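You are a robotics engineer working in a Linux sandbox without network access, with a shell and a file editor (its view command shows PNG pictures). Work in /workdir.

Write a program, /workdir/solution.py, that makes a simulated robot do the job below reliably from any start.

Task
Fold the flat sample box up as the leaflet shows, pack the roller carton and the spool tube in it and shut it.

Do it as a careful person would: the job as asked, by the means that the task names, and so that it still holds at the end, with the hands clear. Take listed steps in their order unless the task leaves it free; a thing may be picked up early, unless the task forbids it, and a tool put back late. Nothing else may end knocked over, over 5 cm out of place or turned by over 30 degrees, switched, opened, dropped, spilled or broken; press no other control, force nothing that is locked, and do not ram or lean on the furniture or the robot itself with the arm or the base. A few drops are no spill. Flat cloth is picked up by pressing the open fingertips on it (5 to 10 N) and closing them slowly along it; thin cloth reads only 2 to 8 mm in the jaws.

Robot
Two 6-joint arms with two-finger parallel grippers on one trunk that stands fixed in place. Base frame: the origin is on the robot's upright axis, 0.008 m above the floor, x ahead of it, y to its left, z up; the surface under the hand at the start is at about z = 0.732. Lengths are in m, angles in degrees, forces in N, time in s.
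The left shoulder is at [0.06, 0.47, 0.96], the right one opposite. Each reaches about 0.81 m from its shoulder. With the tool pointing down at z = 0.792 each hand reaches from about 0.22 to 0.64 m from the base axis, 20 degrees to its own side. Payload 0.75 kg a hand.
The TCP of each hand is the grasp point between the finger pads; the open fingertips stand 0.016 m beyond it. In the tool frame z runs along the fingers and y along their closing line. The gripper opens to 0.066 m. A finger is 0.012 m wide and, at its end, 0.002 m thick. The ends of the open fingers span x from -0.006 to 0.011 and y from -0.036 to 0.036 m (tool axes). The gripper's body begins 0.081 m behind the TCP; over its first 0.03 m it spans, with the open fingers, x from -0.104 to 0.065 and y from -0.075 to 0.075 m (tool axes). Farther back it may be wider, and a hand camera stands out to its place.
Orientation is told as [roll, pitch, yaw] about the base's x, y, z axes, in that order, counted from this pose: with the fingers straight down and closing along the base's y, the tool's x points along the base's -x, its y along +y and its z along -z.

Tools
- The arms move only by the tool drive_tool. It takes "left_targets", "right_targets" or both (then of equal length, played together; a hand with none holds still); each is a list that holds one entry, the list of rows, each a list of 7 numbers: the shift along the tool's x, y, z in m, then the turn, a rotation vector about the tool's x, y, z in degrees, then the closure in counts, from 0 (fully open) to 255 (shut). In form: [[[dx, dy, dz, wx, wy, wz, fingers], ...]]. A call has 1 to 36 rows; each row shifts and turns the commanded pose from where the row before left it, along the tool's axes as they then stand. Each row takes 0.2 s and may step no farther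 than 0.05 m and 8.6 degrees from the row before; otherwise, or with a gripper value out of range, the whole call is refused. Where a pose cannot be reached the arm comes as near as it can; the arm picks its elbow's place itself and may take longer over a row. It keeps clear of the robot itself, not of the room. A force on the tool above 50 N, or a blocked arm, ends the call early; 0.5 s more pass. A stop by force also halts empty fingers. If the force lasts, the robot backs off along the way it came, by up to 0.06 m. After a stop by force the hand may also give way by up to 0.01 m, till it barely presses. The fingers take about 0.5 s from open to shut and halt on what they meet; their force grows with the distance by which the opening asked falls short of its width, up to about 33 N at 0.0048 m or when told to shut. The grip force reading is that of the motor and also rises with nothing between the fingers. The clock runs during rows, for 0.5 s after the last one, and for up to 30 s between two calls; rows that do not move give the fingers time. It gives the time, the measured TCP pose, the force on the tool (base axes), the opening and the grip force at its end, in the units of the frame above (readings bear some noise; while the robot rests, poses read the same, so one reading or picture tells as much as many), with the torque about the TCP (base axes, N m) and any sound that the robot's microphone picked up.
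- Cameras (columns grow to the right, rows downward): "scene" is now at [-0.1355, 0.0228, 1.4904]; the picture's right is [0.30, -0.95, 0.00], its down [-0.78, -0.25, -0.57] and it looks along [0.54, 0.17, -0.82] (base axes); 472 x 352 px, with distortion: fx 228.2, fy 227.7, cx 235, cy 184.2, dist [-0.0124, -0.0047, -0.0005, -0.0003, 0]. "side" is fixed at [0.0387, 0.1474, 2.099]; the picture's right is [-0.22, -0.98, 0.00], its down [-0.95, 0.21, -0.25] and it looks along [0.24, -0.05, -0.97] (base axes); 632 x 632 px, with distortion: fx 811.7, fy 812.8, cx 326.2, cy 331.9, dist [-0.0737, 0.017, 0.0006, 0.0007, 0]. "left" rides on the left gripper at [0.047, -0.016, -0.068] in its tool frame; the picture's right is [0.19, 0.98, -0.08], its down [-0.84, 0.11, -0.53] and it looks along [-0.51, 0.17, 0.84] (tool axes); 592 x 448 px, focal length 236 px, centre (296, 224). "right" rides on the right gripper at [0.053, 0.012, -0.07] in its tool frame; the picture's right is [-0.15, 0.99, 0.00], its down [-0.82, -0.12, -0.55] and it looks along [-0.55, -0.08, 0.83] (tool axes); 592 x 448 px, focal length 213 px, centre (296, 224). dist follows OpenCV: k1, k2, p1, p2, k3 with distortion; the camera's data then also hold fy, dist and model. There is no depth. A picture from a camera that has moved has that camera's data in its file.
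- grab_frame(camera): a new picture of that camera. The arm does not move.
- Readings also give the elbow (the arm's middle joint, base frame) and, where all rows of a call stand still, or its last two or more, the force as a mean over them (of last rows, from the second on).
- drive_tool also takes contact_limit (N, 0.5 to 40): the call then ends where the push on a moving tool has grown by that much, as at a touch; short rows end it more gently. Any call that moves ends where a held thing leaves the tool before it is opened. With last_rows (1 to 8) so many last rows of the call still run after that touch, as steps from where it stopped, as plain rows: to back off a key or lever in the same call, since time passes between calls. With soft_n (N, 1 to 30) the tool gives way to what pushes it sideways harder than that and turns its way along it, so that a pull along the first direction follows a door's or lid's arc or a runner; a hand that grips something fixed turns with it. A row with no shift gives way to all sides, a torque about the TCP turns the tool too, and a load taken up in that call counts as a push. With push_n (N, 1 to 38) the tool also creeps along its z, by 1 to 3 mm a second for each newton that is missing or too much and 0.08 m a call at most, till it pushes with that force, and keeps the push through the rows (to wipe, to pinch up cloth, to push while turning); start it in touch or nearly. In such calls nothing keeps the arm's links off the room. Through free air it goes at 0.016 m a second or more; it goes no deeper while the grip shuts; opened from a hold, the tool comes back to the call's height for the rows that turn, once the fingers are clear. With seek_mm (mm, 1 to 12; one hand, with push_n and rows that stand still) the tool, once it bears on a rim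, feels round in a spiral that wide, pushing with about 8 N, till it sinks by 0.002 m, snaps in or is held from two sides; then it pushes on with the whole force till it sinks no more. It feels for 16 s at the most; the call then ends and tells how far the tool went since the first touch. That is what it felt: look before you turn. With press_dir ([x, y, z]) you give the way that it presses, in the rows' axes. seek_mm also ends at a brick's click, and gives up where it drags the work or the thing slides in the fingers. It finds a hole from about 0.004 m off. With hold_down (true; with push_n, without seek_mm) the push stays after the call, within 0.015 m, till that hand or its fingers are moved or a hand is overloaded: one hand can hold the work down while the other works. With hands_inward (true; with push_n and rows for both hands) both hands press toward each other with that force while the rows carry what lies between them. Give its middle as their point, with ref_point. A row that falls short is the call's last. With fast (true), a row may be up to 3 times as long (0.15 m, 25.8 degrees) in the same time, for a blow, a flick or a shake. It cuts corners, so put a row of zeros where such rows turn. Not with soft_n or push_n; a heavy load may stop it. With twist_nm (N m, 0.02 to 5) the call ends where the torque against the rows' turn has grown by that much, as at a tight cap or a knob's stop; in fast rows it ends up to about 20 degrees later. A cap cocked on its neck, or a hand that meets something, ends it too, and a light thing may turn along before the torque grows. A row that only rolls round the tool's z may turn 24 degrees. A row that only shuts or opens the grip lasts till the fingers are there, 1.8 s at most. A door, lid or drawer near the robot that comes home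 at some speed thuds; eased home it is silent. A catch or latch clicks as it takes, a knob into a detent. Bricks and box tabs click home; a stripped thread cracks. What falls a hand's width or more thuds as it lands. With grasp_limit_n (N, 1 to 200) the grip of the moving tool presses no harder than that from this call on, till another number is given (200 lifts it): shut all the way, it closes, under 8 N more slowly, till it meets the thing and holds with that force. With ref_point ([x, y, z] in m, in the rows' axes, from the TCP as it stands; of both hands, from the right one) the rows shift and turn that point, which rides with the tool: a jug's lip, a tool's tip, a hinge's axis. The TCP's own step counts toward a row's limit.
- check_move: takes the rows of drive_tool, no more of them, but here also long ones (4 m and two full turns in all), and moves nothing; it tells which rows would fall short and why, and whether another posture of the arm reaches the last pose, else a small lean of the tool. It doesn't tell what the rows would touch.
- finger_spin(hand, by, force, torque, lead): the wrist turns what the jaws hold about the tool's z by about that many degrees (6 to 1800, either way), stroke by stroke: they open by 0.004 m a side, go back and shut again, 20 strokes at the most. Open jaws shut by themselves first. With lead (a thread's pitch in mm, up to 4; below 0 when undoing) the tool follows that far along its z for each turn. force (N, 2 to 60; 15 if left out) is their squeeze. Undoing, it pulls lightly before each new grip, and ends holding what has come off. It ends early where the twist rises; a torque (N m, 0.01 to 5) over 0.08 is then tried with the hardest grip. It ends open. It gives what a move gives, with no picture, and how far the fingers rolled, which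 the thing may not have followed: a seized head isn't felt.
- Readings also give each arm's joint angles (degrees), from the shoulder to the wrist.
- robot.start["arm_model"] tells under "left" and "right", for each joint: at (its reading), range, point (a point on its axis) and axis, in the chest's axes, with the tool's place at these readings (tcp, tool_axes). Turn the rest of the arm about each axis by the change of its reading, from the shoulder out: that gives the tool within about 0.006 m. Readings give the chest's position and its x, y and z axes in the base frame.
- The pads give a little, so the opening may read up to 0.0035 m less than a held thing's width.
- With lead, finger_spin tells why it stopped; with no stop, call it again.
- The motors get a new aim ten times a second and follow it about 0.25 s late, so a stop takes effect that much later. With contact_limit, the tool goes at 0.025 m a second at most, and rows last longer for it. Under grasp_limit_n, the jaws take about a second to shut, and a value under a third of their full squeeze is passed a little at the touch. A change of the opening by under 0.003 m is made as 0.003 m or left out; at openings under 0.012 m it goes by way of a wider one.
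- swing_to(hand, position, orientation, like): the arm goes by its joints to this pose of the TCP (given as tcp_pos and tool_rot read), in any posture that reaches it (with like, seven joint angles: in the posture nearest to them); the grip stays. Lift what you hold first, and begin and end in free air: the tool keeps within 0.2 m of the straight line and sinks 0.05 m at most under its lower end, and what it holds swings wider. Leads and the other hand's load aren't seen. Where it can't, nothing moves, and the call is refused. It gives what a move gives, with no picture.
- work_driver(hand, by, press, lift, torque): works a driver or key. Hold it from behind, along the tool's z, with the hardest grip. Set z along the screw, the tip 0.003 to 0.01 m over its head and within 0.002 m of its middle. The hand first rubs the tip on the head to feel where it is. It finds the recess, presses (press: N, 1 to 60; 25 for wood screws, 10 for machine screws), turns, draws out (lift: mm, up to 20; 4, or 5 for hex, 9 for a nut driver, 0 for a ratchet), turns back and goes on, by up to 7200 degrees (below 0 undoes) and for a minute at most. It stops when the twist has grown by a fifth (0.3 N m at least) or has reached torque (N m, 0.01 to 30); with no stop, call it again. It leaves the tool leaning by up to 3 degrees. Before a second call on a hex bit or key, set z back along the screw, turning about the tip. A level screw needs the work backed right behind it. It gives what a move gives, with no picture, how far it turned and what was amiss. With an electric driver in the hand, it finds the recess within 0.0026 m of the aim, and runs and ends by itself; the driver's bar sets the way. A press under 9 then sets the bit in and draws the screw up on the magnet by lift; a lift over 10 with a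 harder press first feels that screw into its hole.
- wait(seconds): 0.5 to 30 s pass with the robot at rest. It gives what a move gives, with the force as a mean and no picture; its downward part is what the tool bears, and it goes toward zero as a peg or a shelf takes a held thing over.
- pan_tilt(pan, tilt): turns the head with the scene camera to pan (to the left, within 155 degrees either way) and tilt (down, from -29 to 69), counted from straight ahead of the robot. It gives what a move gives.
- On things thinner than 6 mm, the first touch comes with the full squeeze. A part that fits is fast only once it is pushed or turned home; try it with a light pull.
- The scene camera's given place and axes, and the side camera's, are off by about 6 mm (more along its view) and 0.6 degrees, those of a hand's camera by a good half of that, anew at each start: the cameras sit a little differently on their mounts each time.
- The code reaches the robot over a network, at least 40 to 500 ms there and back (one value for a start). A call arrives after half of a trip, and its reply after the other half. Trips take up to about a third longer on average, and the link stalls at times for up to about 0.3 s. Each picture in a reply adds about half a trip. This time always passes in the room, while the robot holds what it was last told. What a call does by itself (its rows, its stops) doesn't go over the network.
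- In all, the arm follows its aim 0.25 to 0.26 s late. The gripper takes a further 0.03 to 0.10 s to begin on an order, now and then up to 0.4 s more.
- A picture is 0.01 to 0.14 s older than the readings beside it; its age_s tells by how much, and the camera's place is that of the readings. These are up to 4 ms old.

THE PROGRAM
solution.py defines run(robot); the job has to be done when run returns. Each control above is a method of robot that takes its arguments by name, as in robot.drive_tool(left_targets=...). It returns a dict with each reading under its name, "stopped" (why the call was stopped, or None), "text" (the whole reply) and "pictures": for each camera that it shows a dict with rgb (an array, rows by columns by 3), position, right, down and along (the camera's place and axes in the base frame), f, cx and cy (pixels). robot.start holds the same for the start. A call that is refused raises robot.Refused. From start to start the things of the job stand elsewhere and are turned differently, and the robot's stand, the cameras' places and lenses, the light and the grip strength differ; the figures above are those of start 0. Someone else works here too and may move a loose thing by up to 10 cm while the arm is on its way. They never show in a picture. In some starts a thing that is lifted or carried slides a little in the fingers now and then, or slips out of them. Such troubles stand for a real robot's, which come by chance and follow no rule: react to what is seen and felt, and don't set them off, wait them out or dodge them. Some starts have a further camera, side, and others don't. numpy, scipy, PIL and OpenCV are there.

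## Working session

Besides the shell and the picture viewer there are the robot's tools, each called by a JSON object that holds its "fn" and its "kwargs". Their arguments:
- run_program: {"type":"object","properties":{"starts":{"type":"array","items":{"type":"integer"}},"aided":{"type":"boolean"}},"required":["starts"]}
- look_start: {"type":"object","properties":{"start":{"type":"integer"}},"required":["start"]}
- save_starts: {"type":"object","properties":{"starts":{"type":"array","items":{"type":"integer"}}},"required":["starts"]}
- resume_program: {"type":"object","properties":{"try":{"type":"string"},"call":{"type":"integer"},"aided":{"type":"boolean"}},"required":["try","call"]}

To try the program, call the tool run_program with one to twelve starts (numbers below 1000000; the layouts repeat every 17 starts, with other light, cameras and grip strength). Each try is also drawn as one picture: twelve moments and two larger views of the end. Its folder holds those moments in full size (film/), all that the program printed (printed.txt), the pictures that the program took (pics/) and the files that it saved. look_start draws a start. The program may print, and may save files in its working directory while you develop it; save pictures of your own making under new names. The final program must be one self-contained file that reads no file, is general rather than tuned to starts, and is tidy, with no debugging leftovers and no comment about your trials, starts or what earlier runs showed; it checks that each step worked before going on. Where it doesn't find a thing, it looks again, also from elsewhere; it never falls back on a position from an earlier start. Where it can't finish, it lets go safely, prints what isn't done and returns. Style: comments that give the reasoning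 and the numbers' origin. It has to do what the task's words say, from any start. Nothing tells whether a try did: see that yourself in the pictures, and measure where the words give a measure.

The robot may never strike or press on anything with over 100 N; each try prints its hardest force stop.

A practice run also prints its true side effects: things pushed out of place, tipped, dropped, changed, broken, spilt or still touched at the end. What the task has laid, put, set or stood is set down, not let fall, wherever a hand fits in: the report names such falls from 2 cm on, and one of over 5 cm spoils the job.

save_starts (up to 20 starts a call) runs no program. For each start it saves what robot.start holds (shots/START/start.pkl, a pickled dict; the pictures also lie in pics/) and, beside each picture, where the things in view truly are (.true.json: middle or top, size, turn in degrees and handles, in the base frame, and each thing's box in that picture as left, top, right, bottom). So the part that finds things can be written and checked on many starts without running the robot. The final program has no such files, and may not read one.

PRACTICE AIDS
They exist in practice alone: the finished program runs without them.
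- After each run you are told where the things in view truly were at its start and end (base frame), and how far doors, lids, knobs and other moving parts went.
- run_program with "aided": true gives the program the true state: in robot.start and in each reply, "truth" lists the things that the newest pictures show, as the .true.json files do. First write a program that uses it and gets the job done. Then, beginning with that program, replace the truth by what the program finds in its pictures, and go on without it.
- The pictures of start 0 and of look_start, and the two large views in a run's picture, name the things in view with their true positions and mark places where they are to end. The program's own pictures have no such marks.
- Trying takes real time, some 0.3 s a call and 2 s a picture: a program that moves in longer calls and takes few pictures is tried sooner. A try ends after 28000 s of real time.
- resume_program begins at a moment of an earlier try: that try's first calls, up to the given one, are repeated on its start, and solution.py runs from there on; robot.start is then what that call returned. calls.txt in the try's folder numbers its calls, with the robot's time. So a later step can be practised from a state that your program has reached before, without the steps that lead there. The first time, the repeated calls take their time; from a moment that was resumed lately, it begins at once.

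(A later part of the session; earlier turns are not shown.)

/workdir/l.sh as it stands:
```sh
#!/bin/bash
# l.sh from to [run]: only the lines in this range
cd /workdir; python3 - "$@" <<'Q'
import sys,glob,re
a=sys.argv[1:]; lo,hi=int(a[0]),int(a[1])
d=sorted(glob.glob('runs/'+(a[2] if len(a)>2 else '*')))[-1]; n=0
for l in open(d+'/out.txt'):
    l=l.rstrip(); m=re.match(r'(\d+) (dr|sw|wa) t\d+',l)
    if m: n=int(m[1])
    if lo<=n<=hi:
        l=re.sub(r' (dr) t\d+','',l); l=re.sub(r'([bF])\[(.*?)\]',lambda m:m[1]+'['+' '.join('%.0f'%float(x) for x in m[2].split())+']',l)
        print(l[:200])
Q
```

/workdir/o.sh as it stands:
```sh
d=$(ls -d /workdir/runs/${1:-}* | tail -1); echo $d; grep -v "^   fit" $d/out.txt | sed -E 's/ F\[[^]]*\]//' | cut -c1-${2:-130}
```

```bash
cd /workdir && ./o.sh 075_start73 200 | tail -62; ./l.sh 16 34 075_start78 | grep -v "^   fit"
```

```text
440 dr t1174 L b[-142.8 449.5 247.2] e[0.9 -0.2 0.0] w65.3   
  item 441 rolle scene 1.06 [-1.8 0.7] -3 roll 0(0) 1.00 0.59
442 dr t1178 L b[-3.0 48.1 246.6] e[-1.2 0.3 1.7] w65.3   
  item 445 rolle left 0.83 [-0.9 1.7] 5 roll 0(0) 0.63 0.00 0.45 0.48 0.80 0.39 0.58 0.61
  plan carry the roller carton left (-1, 0, 0, 0, 24) 0 0 |  0s
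446 dr t1195 L b[123.7 110.3 94.5] e[-0.6 -0.4 -0.0] w65.3   
  item 447 rolle left 1.00 [-0.0 1.8] 0 roll 0(0) 0.99 0.00 0.63 0.71 0.98 0.00 0.63 0.71
448 dr t1199 L b[125.6 111.2 34.1] e[0.5 0.2 1.6] w65.3   
  item 449 rolle left 1.00 [0.3 1.6] 0 roll 0(0) 0.96 0.00 0.57 0.63 0.97 0.00 0.63 0.63
450 dr t1203 L b[124.8 111.7 5.1] e[-0.4 1.0 0.6] w65.3   
451 dr t1207 L b[125.0 111.7 2.8] e[-0.2 1.0 -1.7] w45.8   
452 dr t1209 L b[124.4 113.4 63.8] e[-0.9 2.7 -4.7] w45.8   
453 dr t1212 L b[-2.0 -28.7 66.2] e[1.4 3.3 -2.3] w45.8   
454 dr t1214 L b[-1.9 -29.7 6.4] e[1.5 2.3 -1.1] w45.8   
455 dr t1217 L b[-2.1 -30.5 81.2] e[1.3 1.5 -0.3] w55.7   
456 dr t1220 L b[-48.1 47.1 237.2] e[0.4 0.4 -1.7] w64.2   
  item 459 rolle left 1.00 [0.0 -0.1] -0 roll 0(0) 0.00 0.00 0.00 0.00 0.97 0.58 0.66 0.78
460 wa t1230   
CHECKPOINT 11 075_start73 460 t1230
STEP 11 pack the spool tube
  plan carry the spool tube left (-1, 0, 0, 0, 24) 0 3.142 | roller carton=9 card=13 0s
461 dr t1235 L b[232.0 184.6 95.0] e[1.1 1.0 1.1] w64.2   
  item 462 spool left 1.00 [-1.4 2.4] -1 roll 0(0) 0.97 0.97
463 dr t1238 L b[227.9 181.8 34.0] e[0.1 0.3 1.5] w48.3   
  item 464 spool left 1.00 [-1.0 1.8] 0 roll 0(0) 0.93 0.93
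465 dr t1241 L b[230.2 180.0 7.6] e[2.2 -0.9 3.1] w48.3   
466 dr t1245 L b[229.7 180.2 5.4] e[1.6 -0.7 0.9] w23.7   
467 dr t1247 L b[226.2 182.4 66.1] e[-1.8 1.5 -2.4] w23.7   
468 dr t1252 L b[3.4 24.9 68.3] e[-0.0 0.9 -0.2] w23.7   
469 dr t1255 L b[3.4 24.9 8.9] e[0.0 0.9 1.4] w23.7   
470 dr t1257 L b[3.2 24.8 82.6] e[-0.2 0.8 1.1] w33.8   
471 dr t1260 L b[14.1 45.3 245.1] e[0.1 -1.0 0.7] w66.0   
  item 474 spool left 0.94 [-1.7 -2.2] -0 roll 0(0) 0.71 0.71
475 wa t1270   
CHECKPOINT 12 075_start73 475 t1270
STEP 12 shut the lid
  plan take a side left 1 side- 1 0 0 |  0s
476 dr t1274 L b[-88.2 -2.8 72.6] e[-1.7 0.6 1.0] w23.9   
478 dr t1276 L b[-87.4 -3.4 39.7] e[-1.0 0.0 1.7] w23.9   
479 dr t1278 L b[-87.3 -3.5 38.6] e[-0.8 -0.1 0.6] w1.8   
480 dr t1280 L b[-83.7 20.5 39.1] e[3.0 0.9 1.1] w1.8 box [359 2 734] -15 t0  
481 dr t1283 L b[-88.6 -4.2 88.6] e[-0.0 1.5 0.6] w39.8   
482 dr t1287 L b[-64.6 -3.0 237.1] e[-0.4 0.5 -0.7] w66.0   
  plan take a side left 1 side- -1 20 -45 | card=12 0s
485 dr t1302 L b[-105.5 3.9 91.7] e[-0.7 -0.7 1.4] w32.0   
486 dr t1305 L b[-88.5 21.8 73.7] e[-1.6 -0.6 2.4] w26.0   
488 dr t1307 L b[-88.1 23.2 36.3] e[-1.7 0.8 0.6] w26.0   
489 dr t1308 L b[-87.5 23.6 36.0] e[-1.0 1.2 0.4] w1.8   
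490 dr t1310 L b[-87.0 24.6 35.9] e[-0.1 3.1 0.3] w1.8   
491 dr t1311 L b[-86.9 22.9 36.2] e[-0.4 0.5 0.6] w1.8   
  plan raise the lid right 1 55 | leaflet=-1 0s
  plan move the right hand right 0.09 0.08 | leaflet=-11 0s
492 dr t1319 R b[76.1 -197.7 110.5] e[-1.9 0.1 -2.6] w65.8   
495 dr t1325 R b[72.4 -14.3 118.0] e[2.3 -1.8 -2.7] w62.8  be+=90 be-=90 lid=33 
496 dr t1328 L b[-85.6 73.1 85.4] e[-0.3 -0.5 0.4] w23.9  back=90 
  plan reach the near wing left -1 5 |  0s
497 dr t1337 L b[-87.9 -9.5 242.0] e[-2.3 0.7 -0.3] w63.0   
498 dr t1339 L b[-85.0 -16.5 165.0] e[-2.3 -0.8 1.7] w66.0   
501 dr t1345 L b[-53.6 15.0 92.7] e[2.2 2.7 1.1] w59.1 R b[54.3 13.4 87.0] e[0.4 -0.1 -1.9] F[-0.2 -3.9 2.6] w56.8 box [359 7 734] -16 t0 lid=56 wing+=100 wing-=106 
502 dr t1347 L b[-68.2 19.9 82.5] e[-1.0 3.4 -0.4] w63.3 R b[59.2 20.1 76.1] e[-6.6 2.3 -4.6] F[1.5 2.7 -0.5] w63.9  lid=64 wing+=88 wing-=87 
503 dr t1350 L b[-89.1 6.8 129.3] e[-0.6 -0.4 1.1] w63.3   
  plan tuck the flap in left 1 -15 | other hand=12 0s
16 L b[-214 487 236] e[-1.4 -2.0 -0.4] F[2 -0 -0] w66.0
  item 17 spool scene 1.04 [-10.5 3.2] 7 roll 0(0) 0.98 1.01
  item 18 rolle scene 1.09 [-6.7 4.4] 5 roll 0(0) 0.93
19 wa t33
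CHECKPOINT 1 075_start78 19 t33
STEP 1 clear the room that the blank needs
  plan carry the spool tube left (-1, -15, 0, 0, 24) 0 3.142 |  1s
20 L b[-143 191 94] e[-2.8 1.0 1.8] F[-2 3 0] w66.0
  item 21 spool left 1.00 [-7.4 6.8] -1 roll 0(0) 0.98 0.98
22 L b[-140 216 33] e[0.9 -1.0 0.4] F[0 -0 1] w47.7
  item 23 spool left 1.00 [-7.4 6.8] 0 roll 0(0) 0.95 0.95
24 L b[-140 216 5] e[0.5 -1.1 -0.2] F[1 -0 1] w47.7
25 L b[-141 218 4] e[-0.3 1.1 -1.2] F[0 -0 1] w23.8
26 L b[-142 218 37] e[-1.2 1.2 -0.3] F[1 -0 -4] w23.8
27 L b[-147 336 37] e[-0.6 -2.8 0.0] F[3 -0 -4] w23.8
28 L b[-147 338 5] e[-0.4 -0.7 0.1] F[0 0 0] w23.8
29 L b[-140 346 44] e[-1.6 0.5 -1.1] F[0 0 -1] w33.9
30 L b[-213 486 235] e[-0.5 -2.8 -1.3] F[3 1 1] w65.8
  item 31 spool scene 1.05 [-8.1 5.5] 2 roll 0(0) 0.95
  plan carry the roller carton left (-1, 0, 0, 0, 24) 0 0 |  0s
32 L b[-33 314 95] e[-0.5 2.0 0.7] F[-4 1 0] w65.8
  OTHER spool tube 0.7948650268288755 [-177.8 -492.3]
  item 33 rolle left 1.01 [-7.9 6.7] 1 roll 0(0) 0.96 0.00 0.62 0.67 0.96 0.00 0.66 0.67
34 L b[-32 312 33] e[1.6 -0.4 0.4] F[1 0 1] w65.8
  OTHER spool tube 0.9617926505830846 [-178.4 -466.0]
  item 35 rolle left 1.00 [-7.4 6.6] 0 roll 0(0) 0.92 0.00 0.55 0.59 0.92 0.00 0.59 0.59
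```

```bash
cd /workdir && sed -n 135,236p src/e_look.py; ./l.sh 14 31 075_start73 | grep -v "^   fit"; ./l.sh 416 441 075_start73 | grep -v "^   fit"; tail -3 runs/075_start73/calls.txt | cut -c1-200; python3 show.py 075_start78 33-35; ls runs/075_start73 | grep -v jpg
```

```text
        height = self.bench() + CARD * (panel_at(*((place[:2] - middle[:2]) @ axes[:2, :2])) == 0)
        self.items[name] = (place, height)
        self.obstacles[name] = solid(self.corners(name))

    def find_item(self, name, view, least=0.0):
        """Lays the item's silhouette on its colour and its white label. Gives the share of the
        item that is in view, or 0 if it does not fit anywhere; under the least, nothing is noted."""
        pic, height = view.pic, self.bench()
        ground = view.on_level(height + 0.01)
        on_card = np.isfinite(card_hits(self.est.frames(), pic.eye, view.rays).min(0))
        on_bench = (self.off_bench(ground) < -0.015) & np.isinf(
            solid_hits([(self.obstacles["leaflet"], 0.01)], pic.eye, view.rays))
        if (on_bench & ~on_card).sum() < 50:
            return 0
        warmth, light = view.of(pic.warmth), view.of(pic.light)
        red, yellow = -np.diff(np.log(view.of(pic.rgb) + 4)).T
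        warmth, light, yellow, red = (v - np.median(v[on_bench & ~on_card]) for v in (warmth, light, yellow, red))
        card = [np.median(v[on_card]) if on_card.sum() > 50 else usual
                for v, usual in ((warmth, 0.27), (yellow, 0.36), (red, 0.24), (light, 0))]
        # The head camera's few pixels on an item are blurred with their surroundings.
        blue_by, yellow_by, white_by = (0.13, 0.25, 0.3) if pic.camera in HANDS else (0.07, 0.11, 0.15)
        # Card in its own shade is as yellow as the carton, but it is also redder and darker.
        yellow -= card[1] + yellow_by + 2.5 * np.maximum(red - card[2] - 0.06, 0)
        shade = np.interp(light - card[3], (-1.5, 0, 0.5), (-1.5, 0, 0.2)) * on_card
        colours = {"spool tube": warmth < -blue_by, "roller carton": yellow + shade > 0}
        label = (light > white_by) & (warmth < card[0] - 0.08)
        # Near the robot, what is taken for bench may be the brown floor, which has a yellow stripe.
        kinds = [colours[name], sum(colours.values()) > 0, label, (warmth > 0.15) & ~on_card & (ground[:, 0] > SHADOW)]
        votes = np.array([np.select(kinds, [1, -0.7, white, 0.6], -0.7) for white in (-0.1, 1)]).T
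        votes[~on_bench & (warmth > 0.1)] = 0
        # A carton that has fallen may stand on edge or lean on a wall, which shows only from near by.
        rolls = (0, 90, 50, -50) if name == "roller carton" and pic.camera in HANDS else (0,)
        seeds, fits = ground[colours[name] & on_bench, :2], [(0, 0, None, 0)]
        while len(seeds) > 3 and len(fits) < 3 * len(rolls) + 1:
            seed = max(seeds[::1 + len(seeds) // 100], key=lambda s: (np.linalg.norm(seeds - s, axis=1) < 0.04).sum())
            near = np.linalg.norm(ground[:, :2] - seed, axis=1) < 0.15
            fits += [self.fit_item(name, roll, view, view.rays[near], votes[near], seed) for roll in rolls]
            seeds = seeds[np.linalg.norm(seeds - seed, axis=1) > 0.08]
        _, shown, place, roll = max(fits, key=lambda fit: fit[0] * (0.85 if fit[3] else 1))
        if shown > least:
            self.roll[name] = roll
            self.put_item(name, place)
        return shown

    def fit_item(self, name, roll, view, rays, votes, seed):
        """Each ray has two votes: for passing through the item, and for meeting its label there.
        Gives the fit's score, the share in view, the place and the roll."""
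        pic, height, corners, size = view.pic, self.bench(), item_corners(name, roll), ITEMS[name]
        planes = solid(item_corners(name) - size[2] / 2 * EZ)

        def covered(place):
            R = rz(place[2]) @ rx(roll * DEG)
            eye, own = (pic.eye - [*place[:2], height + corners[:, 2].mean()]) @ R, rays @ R
            hit = np.flatnonzero(np.isfinite(solid_hits([(planes, 0)], eye, own)))
            face = eye + own[hit] * (math.copysign(size[2] / 2, eye[2]) - eye[2]) / own[hit, 2:]
            return votes[hit, 1 * (abs(face[:, :2]) < size[:2] * [0.43, 0.4]).all(1)]
        starts = [[*placed(np.array([along, 0, 0]), (*seed, turn), 0)[:2], turn]
                  for turn in np.arange(0, 180, 15) * DEG for along in (-0.04, 0, 0.04)]
        starts = sorted(starts + list(self.items.get(name, ())[:1]), key=lambda place: -covered(place).sum())
        place, score = max((climb(lambda p: covered(p).sum(), s, rz(s[2]).T * [[0.012], [0.012], [12 * DEG]], 5)
                            for s in starts[:4]), key=lambda found: found[1])
        whole = cv2.contourArea(
            cv2.convexHull(np.float32(pic.project(placed(corners, place, height))))) / view.step ** 2
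        score, shown = score / whole, len(covered(place)) / whole
        return ((score, shown, place, roll) if shown > 0.36 and score > 0.4 * shown + 0.1 * (1 - shown)
                else (0, 0, None, 0))

    def find_box(self, view, turns, beyond=0.0):
        """Seeks the box, folded as it is, all over the bench in a fixed camera's picture. This
        is rough, so it counts only if it finds the box beyond that distance from where it was."""
        place, contrast = view.find_outline(view.pic.warmth / 0.15, functools.partial(card_outline, self.est, view.pic),
                                            self.est.box_pose()[0][2], turns)
        found = contrast > 0.42 and np.linalg.norm(wrap(place - self.place()) * [1, 1, 0.12]) > beyond
        if found:
            self.est.reset(self.est.at["place"], place, [0.012, 0.012, 3 * DEG])
        return found

    def area_votes(self, view):
        """Rays that pass near the box, and for each, +1 if it meets card and -1 if not."""
        vote = 2 * view.of(view.card) - 1
        vote[(self.off_bench(view.on_level(self.bench())) > 0) & (vote > 0)] = 0.1       # the floor is brown too
        vote[np.isfinite(solid_hits([(s, 0.004) for s in self.obstacles.values()], view.pic.eye, view.rays))] = 0
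        near = np.linalg.norm(np.cross(unit(view.rays), self.est.box_pose()[0] - view.pic.eye), axis=1) < 0.38
        keep = np.flatnonzero(near & (vote != 0))[::3]
        return view.pic.eye, view.rays[keep], vote[keep]

    def edge_votes(self, view, frames):
        """By panel, how many of its edge samples lie on an edge in the picture, and how many do not."""
        est, pic = self.est, view.pic
        est.place_camera(pic)
        which, on_card = est.visible_edges(pic, frames, [], np.flatnonzero(EDGE_PANEL))
        p, _, across = est.outline(pic, frames, which)
        uv = pic.project(p)
        found = est.edge_strength(pic, view.card, uv, unit(pic.project(p + 1e-4 * across) - uv + 1e-9),
                                  np.array([-0.4, 0, 0.4]) * view.step, on_card).max(1) > 0.35
        # Card before card, or in the deck's shadow, often shows no edge, and shadows show false
        # ones. A crease has samples from both of its panels.
        weight = np.where(on_card | (p[:, 0] < SHADOW), 0.35, 1) / (1 + (EDGE_CREASE[which] >= 0))
        weight *= np.isfinite(view.at(view.card, p))
        return np.array([np.bincount(EDGE_PANEL[which], weight * (found == kind), len(NAMES)) for kind in (1, 0)])

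    def area_score(self, areas):
15 L b[-557 249 246] e[0.1 -1.1 -1.1] F[1 2 1] w66.0
  item 16 spool scene 1.03 [-1.0 5.7] 1 roll 0(0) 1.03 1.03
  item 17 rolle scene 1.03 [1.9 10.6] 2 roll 0(0) 0.92 0.00
18 wa t33
CHECKPOINT 1 075_start73 18 t33
STEP 1 clear the room that the blank needs
  plan carry the spool tube left (-1, 0, 0, 0, 24) 0 0 |  0s
19 L b[-226 157 94] e[-0.2 -0.4 -0.0] F[-4 -1 1] w66.0
  item 20 spool left 1.00 [3.9 4.8] -0 roll 0(0) 0.97 0.97
21 L b[-222 161 33] e[0.4 -0.3 0.9] F[1 0 2] w48.3
  item 22 spool left 1.01 [3.6 4.5] -0 roll 0(0) 0.88 0.88
23 L b[-222 160 5] e[-0.0 -0.1 0.7] F[-0 1 1] w48.3
24 L b[-222 161 4] e[0.6 0.3 -0.1] F[0 0 2] w23.7
25 L b[-226 161 33] e[-3.2 0.5 -3.1] F[0 -0 -4] w23.7
26 L b[-253 379 35] e[-1.9 0.7 -1.3] F[-4 -3 -1] w23.7
27 L b[-252 379 5] e[-0.9 0.8 0.2] F[-0 -0 2] w23.7
28 L b[-252 379 45] e[-0.8 0.9 -1.2] F[0 -0 -3] w33.8
29 L b[-556 250 247] e[0.4 -0.4 -0.8] F[1 2 0] w63.7
  item 30 spool scene 1.02 [0.8 5.0] 6 roll 0(0) 1.02 1.00
31 wa t66
CHECKPOINT 2 075_start73 31 t66
STEP 2 fold up the first side
416 L b[2 68 97] e[1.8 0.1 -2.9] F[1 -0 -3] w49.0
417 wa t1099
CHECKPOINT 10 075_start73 417 t1099
STEP 10 pack the roller carton
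  plan carry the roller carton right (1, -45, 0, 0, 24) 0 3.142 | reach=-56 wrist=5 card=-23 0s
  plan carry the roller carton right (1, -45, 0, 0, 24) 22 0 | reach=-1 wrist=10 card=-5 4s
  plan reach the roller carton left 1 30 1 | reach=10 0s
418 L b[186 84 82] e[3.4 -1.0 -1.9] F[-5 4 0] w66.0
  item 419 rolle left 1.03 [-0.0 1.4] -1 roll 0(0) 0.98 0.49 0.75 0.75 0.98 0.49 0.52 0.75
420 L b[210 60 23] e[1.7 -0.7 -0.6] F[-7 4 1] w12.6
421 L b[195 70 36] e[10.1 -7.0 -0.3] F[10 -5 4] w61.6
422 L b[161 91 79] e[-2.7 0.7 -0.8] F[6 -3 -1] w62.6
423 sw t1116 L b[157 95 76] e[-6.8 4.4 -3.3] F[-2 1 -2] w62.6
424 L b[-145 451 246] e[-0.5 -1.5 -0.7] F[2 -0 0] w65.5
  item 425 rolle scene 1.01 [-7.0 3.1] 14 roll 0(0) 1.00 0.00
426 L b[-4 47 247] e[-1.9 -0.6 0.7] F[-5 3 -2] w65.5
  item 429 rolle left 1.02 [-2.0 1.7] 2 roll 0(0) 0.00 0.00 0.00 0.00 0.97 0.70 0.84 0.89
  plan carry the roller carton left (-1, 30, -10, 0, 24) 0 3.142 | reach=5 card=-13 0s
  plan carry the roller carton left (-1, 30, -10, 0, 24) 4 0 | reach=5 2s
430 L b[161 100 89] e[-0.9 0.8 -0.6] F[-1 0 1] w65.5
  item 431 rolle left 1.01 [-0.3 2.1] -0 roll 0(0) 0.98 0.45 0.50 0.64 0.98 0.45 0.51 0.64
432 L b[168 56 36] e[-2.6 3.0 -4.9] F[-7 4 1] w65.5
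  item 433 rolle left 1.00 [-0.8 2.1] -0 roll 0(0) 0.97 0.00 0.47 0.57 0.96 0.00 0.46 0.57
434 L b[172 53 13] e[1.6 0.3 0.9] F[-7 4 2] w65.5
435 L b[172 52 13] e[1.5 -1.3 0.2] F[-4 2 2] w47.4
436 L b[143 72 35] e[-4.1 2.1 -9.9] F[5 -2 -6] w47.4
437 L b[55 165 39] e[-2.0 1.5 -5.8] F[6 -1 -6] w47.4 box [362 21 734] 14 t0
438 L b[55 166 13] e[-1.6 2.0 0.9] F[-8 4 5] w47.1
439 L b[69 181 47] e[-1.6 0.3 -0.9] F[0 -1 -3] w56.4
440 L b[-143 450 247] e[0.9 -0.2 0.0] F[2 0 0] w65.3
  item 441 rolle scene 1.06 [-1.8 0.7] -3 roll 0(0) 1.00 0.59
/workdir/runs/075_start78 2
out.txt
pics
printed.txt
solution.pytail: cannot open 'runs/075_start73/calls.txt' for reading: No such file or directory
```

View /workdir/v/a.png

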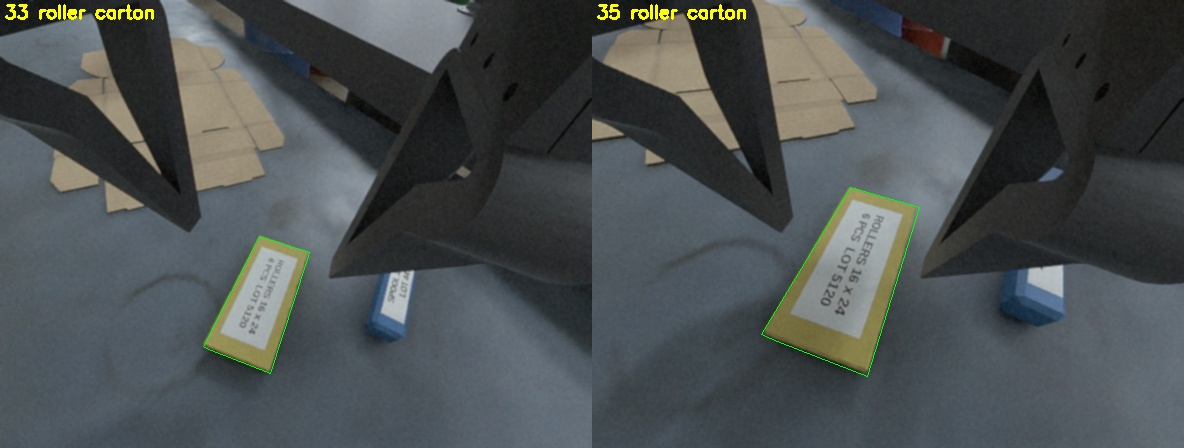

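```bash
cd /workdir && cat src/d_plan.py; cat src/c_motion.py
```

```text
# ---------------------------------------------------------------- keeping clear

def other(hand):
    return HANDS[hand == "left"]


def wires(corners, step=0.02):
    """Points along all edges of a convex body and across its faces."""
    pairs = {tuple(sorted(p)) for s in ConvexHull(corners).simplices for p in itertools.combinations(s, 2)}
    lines = [np.linspace(corners[a], corners[b], 2 + int(np.linalg.norm(corners[a] - corners[b]) / step))
             for a, b in pairs]
    return np.unique(np.vstack(lines).round(5), axis=0)


@functools.lru_cache(None)
def hand_shape(opening_mm):
    """The parts' planes, where each part's planes begin, and points on the hand above its tips."""
    parts = hand_parts(opening_mm * MM)
    planes = [solid(p) for p in parts]
    points = np.vstack([wires(p, 0.03) for p in parts])
    return np.vstack(planes), np.cumsum([0] + [len(p) for p in planes[:-1]]), points[points[:, 2] < -0.01]


def hand_points(pose):
    return pose.tip + hand_shape(4 * round(pose.opening / (4 * MM)))[2] @ pose.axes.T


def from_hand(pose, points):
    """How far these points are from each part of the hand; the first four are the fingers."""
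    planes, firsts, _ = hand_shape(4 * round(pose.opening / (4 * MM)))
    return np.maximum.reduceat(planes[:, :3] @ ((points - pose.tip) @ pose.axes).T + planes[:, 3:], firsts)


def from_solid(planes, points):
    return (points @ planes[:, :3].T + planes[:, 3]).max(1)


def card_samples():
    x, y = np.mgrid[-130:131:13, -295:176:13].reshape(2, -1) * MM
    panel = np.r_[panel_at(x, y), EDGE_PANEL[::3]]
    points = np.r_[np.c_[x, y, 0 * x], EDGE_POINT[::3]]
    return {name: points[panel == i] for i, name in enumerate(NAMES)}


CARD_POINTS = card_samples()
CARD_PANEL = np.repeat(range(len(NAMES)), [len(CARD_POINTS[name]) for name in NAMES])


def card_points(frames):
    return np.vstack([CARD_POINTS[name] @ frames[name][0].T + frames[name][1] for name in NAMES])


# Out of the other hand's way and of the head camera's view of the bench.
PARKED = {"left": Pose([0.28, 0.46, 0.98], DOWN, OPEN), "right": Pose([0.2, -0.3, 0.98], rz(30 * DEG) @ DOWN, OPEN)}


class Planner(Rig):
    """Chooses among ways of doing a step the one with the most room all round."""

    def __init__(self, robot):
        super().__init__(robot)
        self.obstacles, self.busy = {}, "left"

    def place(self):
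        """The box's x, y and yaw."""
        return self.est.x[self.est.at["place"]]

    def bench(self):
        return self.est.box_pose()[0][2] - CARD / 2

    def margins(self, hand, pose, frames, touched, partners):
        """The room left at a pose, in mm or degrees, the cheap checks first."""
        q = self.est.joints_for(hand, pose.tip, pose.axes, 1)
        wrist = pose.tip - (WRIST_TO_TCP + TIP) * pose.axes[:, 2]
        beyond = np.linalg.norm(wrist - SHOULDER[hand]) - UPPER_ARM - FOREARM
        yield "reach", 2 * (81 - q[1] / DEG) if beyond < 0 else -beyond / MM - 10
        yield "elbow", 2 * (144 - q[2] / DEG)       # folded tighter, the arm meets itself
        # A nearly straight wrist would need fast rolls of the forearm.
        yield "wrist", min(172 - abs(q[3]) / DEG, 172 - abs(q[5]) / DEG, q[4] / DEG - 10, 124 - q[4] / DEG)
        points = hand_points(pose)
        forearm = np.linspace(wrist, forward(hand, q)[3][2], 7)
        yield "bench", 2 * (points[:, 2].min() - self.bench()) / MM
        # The robot halts of itself 20 mm short of its own body.
        yield "deck", 2 * (min(from_solid(DECK, points).min(), from_solid(DECK, forearm).min() - 0.04) / MM - 20)
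        for name, planes in self.obstacles.items():
            if name not in touched:
                yield name, min(from_solid(planes, points).min(), from_solid(planes, forearm).min() - 0.045) / MM
        for partner in partners:
            its_forearm = np.linspace(*forward(other(hand), inverse(other(hand), partner.tip, partner.axes))[3][2:4], 7)
            yield "other hand", min(from_hand(partner, points).min(), from_hand(pose, hand_points(partner)).min(),
                                    from_hand(partner, forearm).min() - 0.04,
                                    from_hand(pose, its_forearm).min() - 0.04) / MM - 15
        gaps = from_hand(pose, card_points(frames))
        gaps[:4, np.isin(CARD_PANEL, [i for i, name in enumerate(NAMES) if name in touched])] = np.inf
        yield "card", 2 * (gaps.min() - CARD / 2) / MM

    def risk(self, hand, path, touched=(), partners=(), limit=np.inf):
        """Of a path of (pose, frames): 1 where a margin is used up, 0.1 where 18 are left."""
        joints = np.array([inverse(hand, pose.tip, pose.axes) for pose, _ in path])
        if len(path) > 1 and abs(np.diff(joints, axis=0)).max() > 100 * DEG:
            return np.inf
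        worst = {}
        for pose, frames in path[-1:] + path[:-1]:
            for name, margin in self.margins(hand, pose, frames, touched, partners):
                worst[name] = max(worst.get(name, 0), math.exp(min(-margin / 8, 20)))
                if sum(worst.values()) > limit:
                    return np.inf
        return sum(worst.values())

    def safest(self, options, path_of, touched, partners, dislike, limit):
        """The option, a tuple that begins with the hand, whose path runs the least risk; and that risk."""
        best = None
        dislike = dislike or (lambda *option: 0)
        for option in sorted(options, key=lambda o: dislike(*o)):
            extra = dislike(*option)
            if extra >= limit:
                break
            cost = extra + self.risk(option[0], path_of(*option), touched, partners, limit - extra)
            if cost < limit:
                best, limit = option, cost
        return best, limit

    def choose(self, what, options, path_of, touched=(), partners=(), dislike=None, limit=2.5):
        best, _ = self.safest(options, path_of, touched, partners, dislike, limit)
        if best is None:
            raise Cramped("there is no room to " + what)
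        return best

    def travel(self, hand, goal, touched=()):
        """Through free air by the joints, over what is in the way or round it."""
        if np.linalg.norm(self.lag(hand)) > 0.015:
            self.arms[hand].aim, self.arms[hand].lost = Pose(*self.est.hand_pose(hand), self.aim(hand).opening), True
        if self.arms[hand].lost:
            self.swing(hand, self.aim(hand).but(0.02 * EZ))
        start, frames = self.aim(hand).but(), self.est.frames()
        goal = goal.but(opening=start.opening if goal.opening is None else goal.opening)

        def way(up, back, fineness):
            stops = [start] + [p.but(up * EZ + back * unit((SHOULDER[hand] - p.tip) * [0.3, 1, 0]))
                               for p in (start, goal) if up or back] + [goal]
            joints = [self.est.joints_for(hand, p.tip, p.axes) for p in stops]
            poses = []
            for a, b, qa, qb in zip(stops, stops[1:], joints, joints[1:]):
                speeds = np.array([jacobian(hand, q) @ (qb - qa) for q in np.linspace(qa, qb, 4)])
                count = 1 + int(fineness * max(np.linalg.norm(speeds[:, :3], axis=1).max() / 0.035,
                                               np.linalg.norm(speeds[:, 3:], axis=1).max() / (6.5 * DEG),
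                                               abs(qb - qa).max() / (12 * DEG)))
                poses += [Pose(*self.est.hand_pose(hand, qa + k * (qb - qa)), a.toward(b, k).opening)
                          for k in np.arange(1, count + 1) / count]
            return poses
        _, up, back = self.choose(
            "move the " + hand + " hand", itertools.product([hand], (0, 0.04, 0.09, 0.15), (0, 0.08, 0.16)),
            lambda _, up, back: [(p, frames) for p in way(up, back, 0.7)], touched, [self.aim(other(hand))],
            lambda _, up, back: 0.5 * (up + back), 6)
        self.drive({hand: way(up, back, 1) + [goal] * 2})

    def park(self, hand):
        if self.aim(hand).push.any():
            self.withdraw(hand, 0.07)
        if np.linalg.norm(self.aim(hand).tip - PARKED[hand].tip) > 0.01:
            self.travel(hand, PARKED[hand])

    def take_turn(self, hand):
        self.park(other(hand))
        self.busy = hand

    def withdraw(self, hand, distance=0.05, opening=None):
        """Opens the fingers, if an opening is given, and draws them back along themselves."""
        eased = [self.aim(hand).but()] * 3 * bool(self.aim(hand).push.any())
        pose = self.aim(hand).but(opening=opening)
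        self.move(0.06, grasp_limit_n=HARD, **{hand: eased + [pose] * 3 + [pose.back(distance)]})


# ---------------------------------------------------------------- moving

OPEN, SHUT = 0.066, 0.0
HARD = 200               # the grip limit that lifts the limit


class Stuck(Exception):
    """A step that cannot be done, or that has failed."""


class Cramped(Stuck):
    """A move for which there is no room."""


class Pose:
    """Where a hand's fingertips are to be, their opening (None: as before), and the force in N
    with which they are to bear on what they touch."""

    def __init__(self, tip, axes, opening=None, push=(0, 0, 0)):
        self.tip, self.axes = np.array(tip, float), axes
        self.opening, self.push = opening, np.array(push, float)

    def but(self, shift=(0, 0, 0), opening=None, push=(0, 0, 0)):
        return Pose(self.tip + shift, self.axes, self.opening if opening is None else opening, push)

    def back(self, distance):
        return self.but(-distance * self.axes[:, 2])

    def toward(self, other, share):
        return Pose(self.tip + share * (other.tip - self.tip),
                    self.axes @ rot(share * rotvec(self.axes.T @ other.axes)),
                    self.opening + share * (other.opening - self.opening),
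                    self.push + share * (other.push - self.push))


def on_panel(frame, point, axes, opening, finger=0):
    """The pose that puts the middle of one finger's end (+1 or -1; 0: midway between the two)
    at a point of a panel. Point (mm) and tool axes are given as on the flat blank."""
    R, t = frame
    middle = np.array([3.4 * MM, finger * opening / 2, 0])
    return Pose(t + R @ (np.array(point) * MM - axes @ middle), R @ axes, opening)


class Arm:
    """Turns wanted joint angles into commands. A joint with friction stays behind its command
    by a fixed angle, on the side that it came from, so the command is given that much lead."""

    # From readings against commands: the droop and the friction both grow with a joint's load.
    DROOP = np.array([0, 0.87, 0.35, 0.3, 0.3, 0]) * DEG
    LAG = np.array([0.06, 0, 0, 0.1, 0.22, 0.12]) * DEG
    LAG_BY_LOAD = np.array([0, 0.55, 0.35, 0, 0, 0]) * DEG
    STIFFNESS = np.array([130, 450, 400, 40, 100, 20.0])          # N m a radian, from pressing

    def __init__(self, hand, q, pose):
        self.hand, self.aim = hand, pose
        self.restart(q)

    def restart(self, q):
        """A stop makes the measured pose the command, from which the arm then sinks a little."""
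        self.wanted, self.lost = q, True
        self.way = np.clip(3 * weight_torques(self.hand, q), -1, 1) * (self.DROOP > 0)
        self.command = q + self.lead(q)

    def lead(self, q):
        load = weight_torques(self.hand, q)
        return (self.LAG + self.LAG_BY_LOAD * abs(load)) * self.way - self.DROOP * load

    def row(self, q, pose):
        """The drive row that leads to these joint readings."""
        self.way = np.clip(self.way + wrap(q - self.wanted) / (0.1 * DEG), -1, 1)
        p0, R0 = forward(self.hand, self.command)[:2]
        self.aim, self.wanted = pose, q
        self.command = q + self.lead(q) + jacobian(self.hand, q)[:3].T @ pose.push / self.STIFFNESS
        self.command[4] = min(self.command[4], 124.5 * DEG)       # the wrist's end would stop both arms
        p1, R1 = forward(self.hand, self.command)[:2]
        shift, turn = (p1 - TIP * R1[:, 2]) - (p0 - TIP * R0[:, 2]), rotvec(R0.T @ R1)
        # What a row cannot hold is left to the next one.
        excess = max(np.linalg.norm(shift) / 0.049, np.linalg.norm(turn) / (8.5 * DEG))
        if excess > 1:
            shift, turn = shift / excess, turn / excess
            self.command = inverse(self.hand, p0 + shift + TIP * R0 @ (rot(turn)[:, 2] - EZ), R0 @ rot(turn))
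        counts = round(255 * (1 - min(max(pose.opening / OPEN, 0), 1)))
        return [*map(float, shift @ R0), *map(float, turn / DEG), counts]


class Rig:
    """The robot together with the estimate: moves in true coordinates and takes pictures."""

    def __init__(self, robot):
        self.robot, self.sounds, self.force = robot, [], {}
        self.est = Estimate(robot.start)
        self.arms = {h: Arm(h, self.est.joints[h], Pose(*self.est.hand_pose(h), OPEN)) for h in HANDS}

    def call(self, tool, **arguments):
        reply = getattr(self.robot, tool)(**arguments)
        if "left_tcp_pos" in reply:
            self.sounds.append(reply.get("heard") or "")
            self.force = {hand: np.array(reply.get(hand + "_mean force", reply[hand + "_force"])) for hand in HANDS}
            self.est.take_readings(reply)
        return reply

    def aim(self, hand):
        return self.arms[hand].aim

    def tip(self, hand):
        return self.est.hand_pose(hand)[0]

    def lag(self, hand):
        """How far the fingertips are from where they are to be."""
        return self.tip(hand) - self.aim(hand).tip

    def swing(self, hand, pose):
        """Goes by the joints, which also makes the commanded pose known exactly."""
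        arm = self.arms[hand]
        q = self.est.joints_for(hand, pose.tip, pose.axes)
        tip, R = forward(hand, q)[:2]
        s = 1 if hand == "right" else -1
        like = np.array([s * q[0], q[1], 0, q[2], s * q[3], q[4], s * q[5]]) / DEG + [0, -11.3, 0, 11.3, 0, 0, 0]
        self.call("swing_to", hand=hand, position=(tip - TIP * R[:, 2]).tolist(), like=like.tolist(),
                  orientation=Rotation.from_matrix(R @ DOWN).as_euler("xyz", degrees=True).tolist())
        arm.way = np.sign(wrap(q - arm.wanted))
        arm.aim, arm.wanted, arm.command = pose.but(opening=arm.aim.opening), q, q
        arm.lost = False

    def move(self, speed=0.1, rest=0, **paths):
        """Leads each named hand through its poses (one, or a list), the hands in step, at this
        speed in m/s; then rests for so many rows."""
        options = {k: paths.pop(k) for k in list(paths) if k not in HANDS}
        paths = {h: p if isinstance(p, list) else [p] for h, p in paths.items()}
        steps = {h: [] for h in paths}
        now = {h: self.aim(h) for h in paths}
        for k in range(max(map(len, paths.values()))):
            goal = {h: p[min(k, len(p) - 1)] for h, p in paths.items()}
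            goal = {h: Pose(g.tip, g.axes, now[h].opening if g.opening is None else g.opening, g.push)
                    for h, g in goal.items()}
            count = math.ceil(max(max(np.linalg.norm(goal[h].tip - now[h].tip) / (0.2 * speed),
                                      np.linalg.norm(rotvec(now[h].axes.T @ goal[h].axes))
                                      / min(5.5 * DEG, speed * 2), 0.5) for h in paths))
            for h in paths:
                if now[h].opening == SHUT < goal[h].opening:
                    now[h] = now[h].but(opening=self.est.opening[h], push=now[h].push)
                steps[h] += [now[h].toward(goal[h], (i + 1) / count) for i in range(count)]
            now = goal
        self.drive({h: s + s[-1:] * rest for h, s in steps.items()}, **options)

    def drive(self, steps, go_on=6, **options):
        """Plays the steps. The robot also stops when card that both fingers touched gives way,
        or when a load keeps the hand 3 degrees off its row; that is gone on from so many times."""
        while any(steps.values()):
            rows = {h + "_targets": [[self.arms[h].row(self.est.joints_for(h, p.tip, p.axes), p) for p in s[:36]]]
                    for h, s in steps.items()}
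            reply, done = self.call("drive_tool", **rows, **options), 36
            stopped = reply["stopped"] or next((text for key, text in reply.items() if "out of reach" in key), None)
            if stopped:
                halted = HANDS if reply["stopped"] else list(steps)
                for hand in halted:
                    self.arms[hand].restart(self.est.joints[hand])
                row, go_on = re.search(r"row (\d+).*(held thing|short by 0.0 m)", stopped), go_on - 1
                if not row or go_on < 0:
                    for hand in steps:
                        self.arms[hand].aim = Pose(*self.est.hand_pose(hand), self.aim(hand).opening)
                    raise Stuck(stopped)
                count, done = max(map(len, steps.values())), max(int(row[1]) - 2, 0)
                steps = {h: steps.get(h, [self.aim(h)] * count) for h in halted}
            steps = {h: s[done:] for h, s in steps.items()}

    def picture(self, camera):
        pic = Picture(camera, self.call("grab_frame", camera=camera)["pictures"][camera])
        self.est.attach(pic)
        return pic
```

```bash
cd /workdir && sed -n '120,200p' dev/dbg.py | cut -c1-260; cat ed.py; ls dev
```

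```text
        cv2.imwrite('o%03d_%s.jpg' % (Dev.calls, c), overlay(rig.est, pic, '%d %s' % (Dev.calls, c)))
_choose = Planner.choose
def dev_choose(self, what, options, path_of, touched=(), partner=(), dislike=None, limit=2.5):
    import time; t0 = time.process_time(); options = list(options)
    try: o = _choose(self, what, options, path_of, touched, partner, dislike, limit); bad = None
    except Stuck as e: o = _choose(self, what, options, path_of, touched, partner, dislike, 1e12); bad = e
    m = {}
    for p, f in path_of(*o):
        for n, v in self.margins(o[0], p, f, touched, partner): m[n] = min(m.get(n, 99), v)
    low = ' '.join('%s=%.0f' % nv for nv in m.items() if nv[1] < 15)
    if not what.startswith(('move the', 'look from')) or min(m.values()) < 5: say('  plan', what, *(x if isinstance(x, (str, tuple, dict, type(None))) else '%g' % round(float(x), 3) for x in o), '|', low, '%.0fs' % (time.process_time() - t0))
    if bad: raise bad
    return o
Planner.choose = dev_choose
_let_go = Job.let_go
def dev_let_go(self):
    e = sys.exc_info()
    if e[1]: say('MISHAP', Dev.calls, str(e[1])[:150], '@', '>'.join(f.name for f in traceback.extract_tb(e[2])[1:] if not f.name.startswith(('dev_', '<'))))
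    Dev.mishaps += bool(e[1])
    if Dev.mishaps > Dev.allowed: raise SystemError('mishap')
    _let_go(self)
Job.let_go = dev_let_go; Dev.mishaps = 0; Dev.allowed = 99; Dev.until = 99
def run(robot):
    job, at = restore(robot)
    try:
        for number, (name, step) in list(enumerate(job.steps()))[at:Dev.until]:
            say('STEP', number, name)
            mishap = job.attempt(step)
            if mishap: say('FAILED', mishap); print('FAILED', number); return
            checkpoint(job, number + 1)
        job.let_go(); job.call('wait', seconds=30); job.call('wait', seconds=30); job.picture('scene')
        say('DONE', Dev.mishaps, ' '.join('%s=%.0f' % (c, Dev.truth.get(c, 0)) for c in ('back', 'lid', 'flap', 'wing+', 'wing-', 'top', 'inner'))); print('DONE')
    except Exception as e: say('EXC', traceback.format_exc()[-30 if isinstance(e, SystemError) else -700:]); print("EXC")
    finally: pickle.dump(Dev.log, open('log.pkl', 'wb'))
def restore_log(robot, name, call):
    """state at the picture that follows this call"""
    log = pickle.load(open('/workdir/runs/%s/log.pkl' % name, 'rb'))
    for e in log:
        if e[0] <= call:
            Dev.truth = {**Dev.truth, **true_angles(e[3])}
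            for t in e[3].get('truth', []):
                if 'centre' in t: Dev.things[t['name']] = t
    rig = dev_unpack(pickle.loads([e for e in log if e[0] == call + 1][0][4])); rig.robot = robot; Dev.calls = call
    return rig
def sub(f,a,b):
    f='/workdir/'+{'a':'src/a_geom.py','b':'src/b_vision.py','c':'src/c_motion.py','d':'src/d_plan.py','e':'src/e_look.py','f':'src/f_fold.py','g':'src/g_pack.py'}.get(f,f)
    s=open(f).read(); assert s.count(a)==1,(f,s.count(a),a); open(f,'w').write(s.replace(a,b))
def between(f,a,b,new):
    p='/workdir/'+{'d':'src/d_plan.py','e':'src/e_look.py','f':'src/f_fold.py','g':'src/g_pack.py','c':'src/c_motion.py','b':'src/b_vision.py'}[f]; s=open(p).read(); assert s.count(a)==1,a; i=s.index(a); j=s.index(b,i); open(p,'w').write(s[:i]+new+s[j:])
base.py
dbg.py
dbg_old.py
drop.py
drop.txt
e1.py
e10.py
e11.py
e12.py
e13.py
e2.py
e20.py
e21.py
e22.py
e3.py
e4.py
e5.py
e6.py
e7.py
e8.py
e9.py
full.py
```

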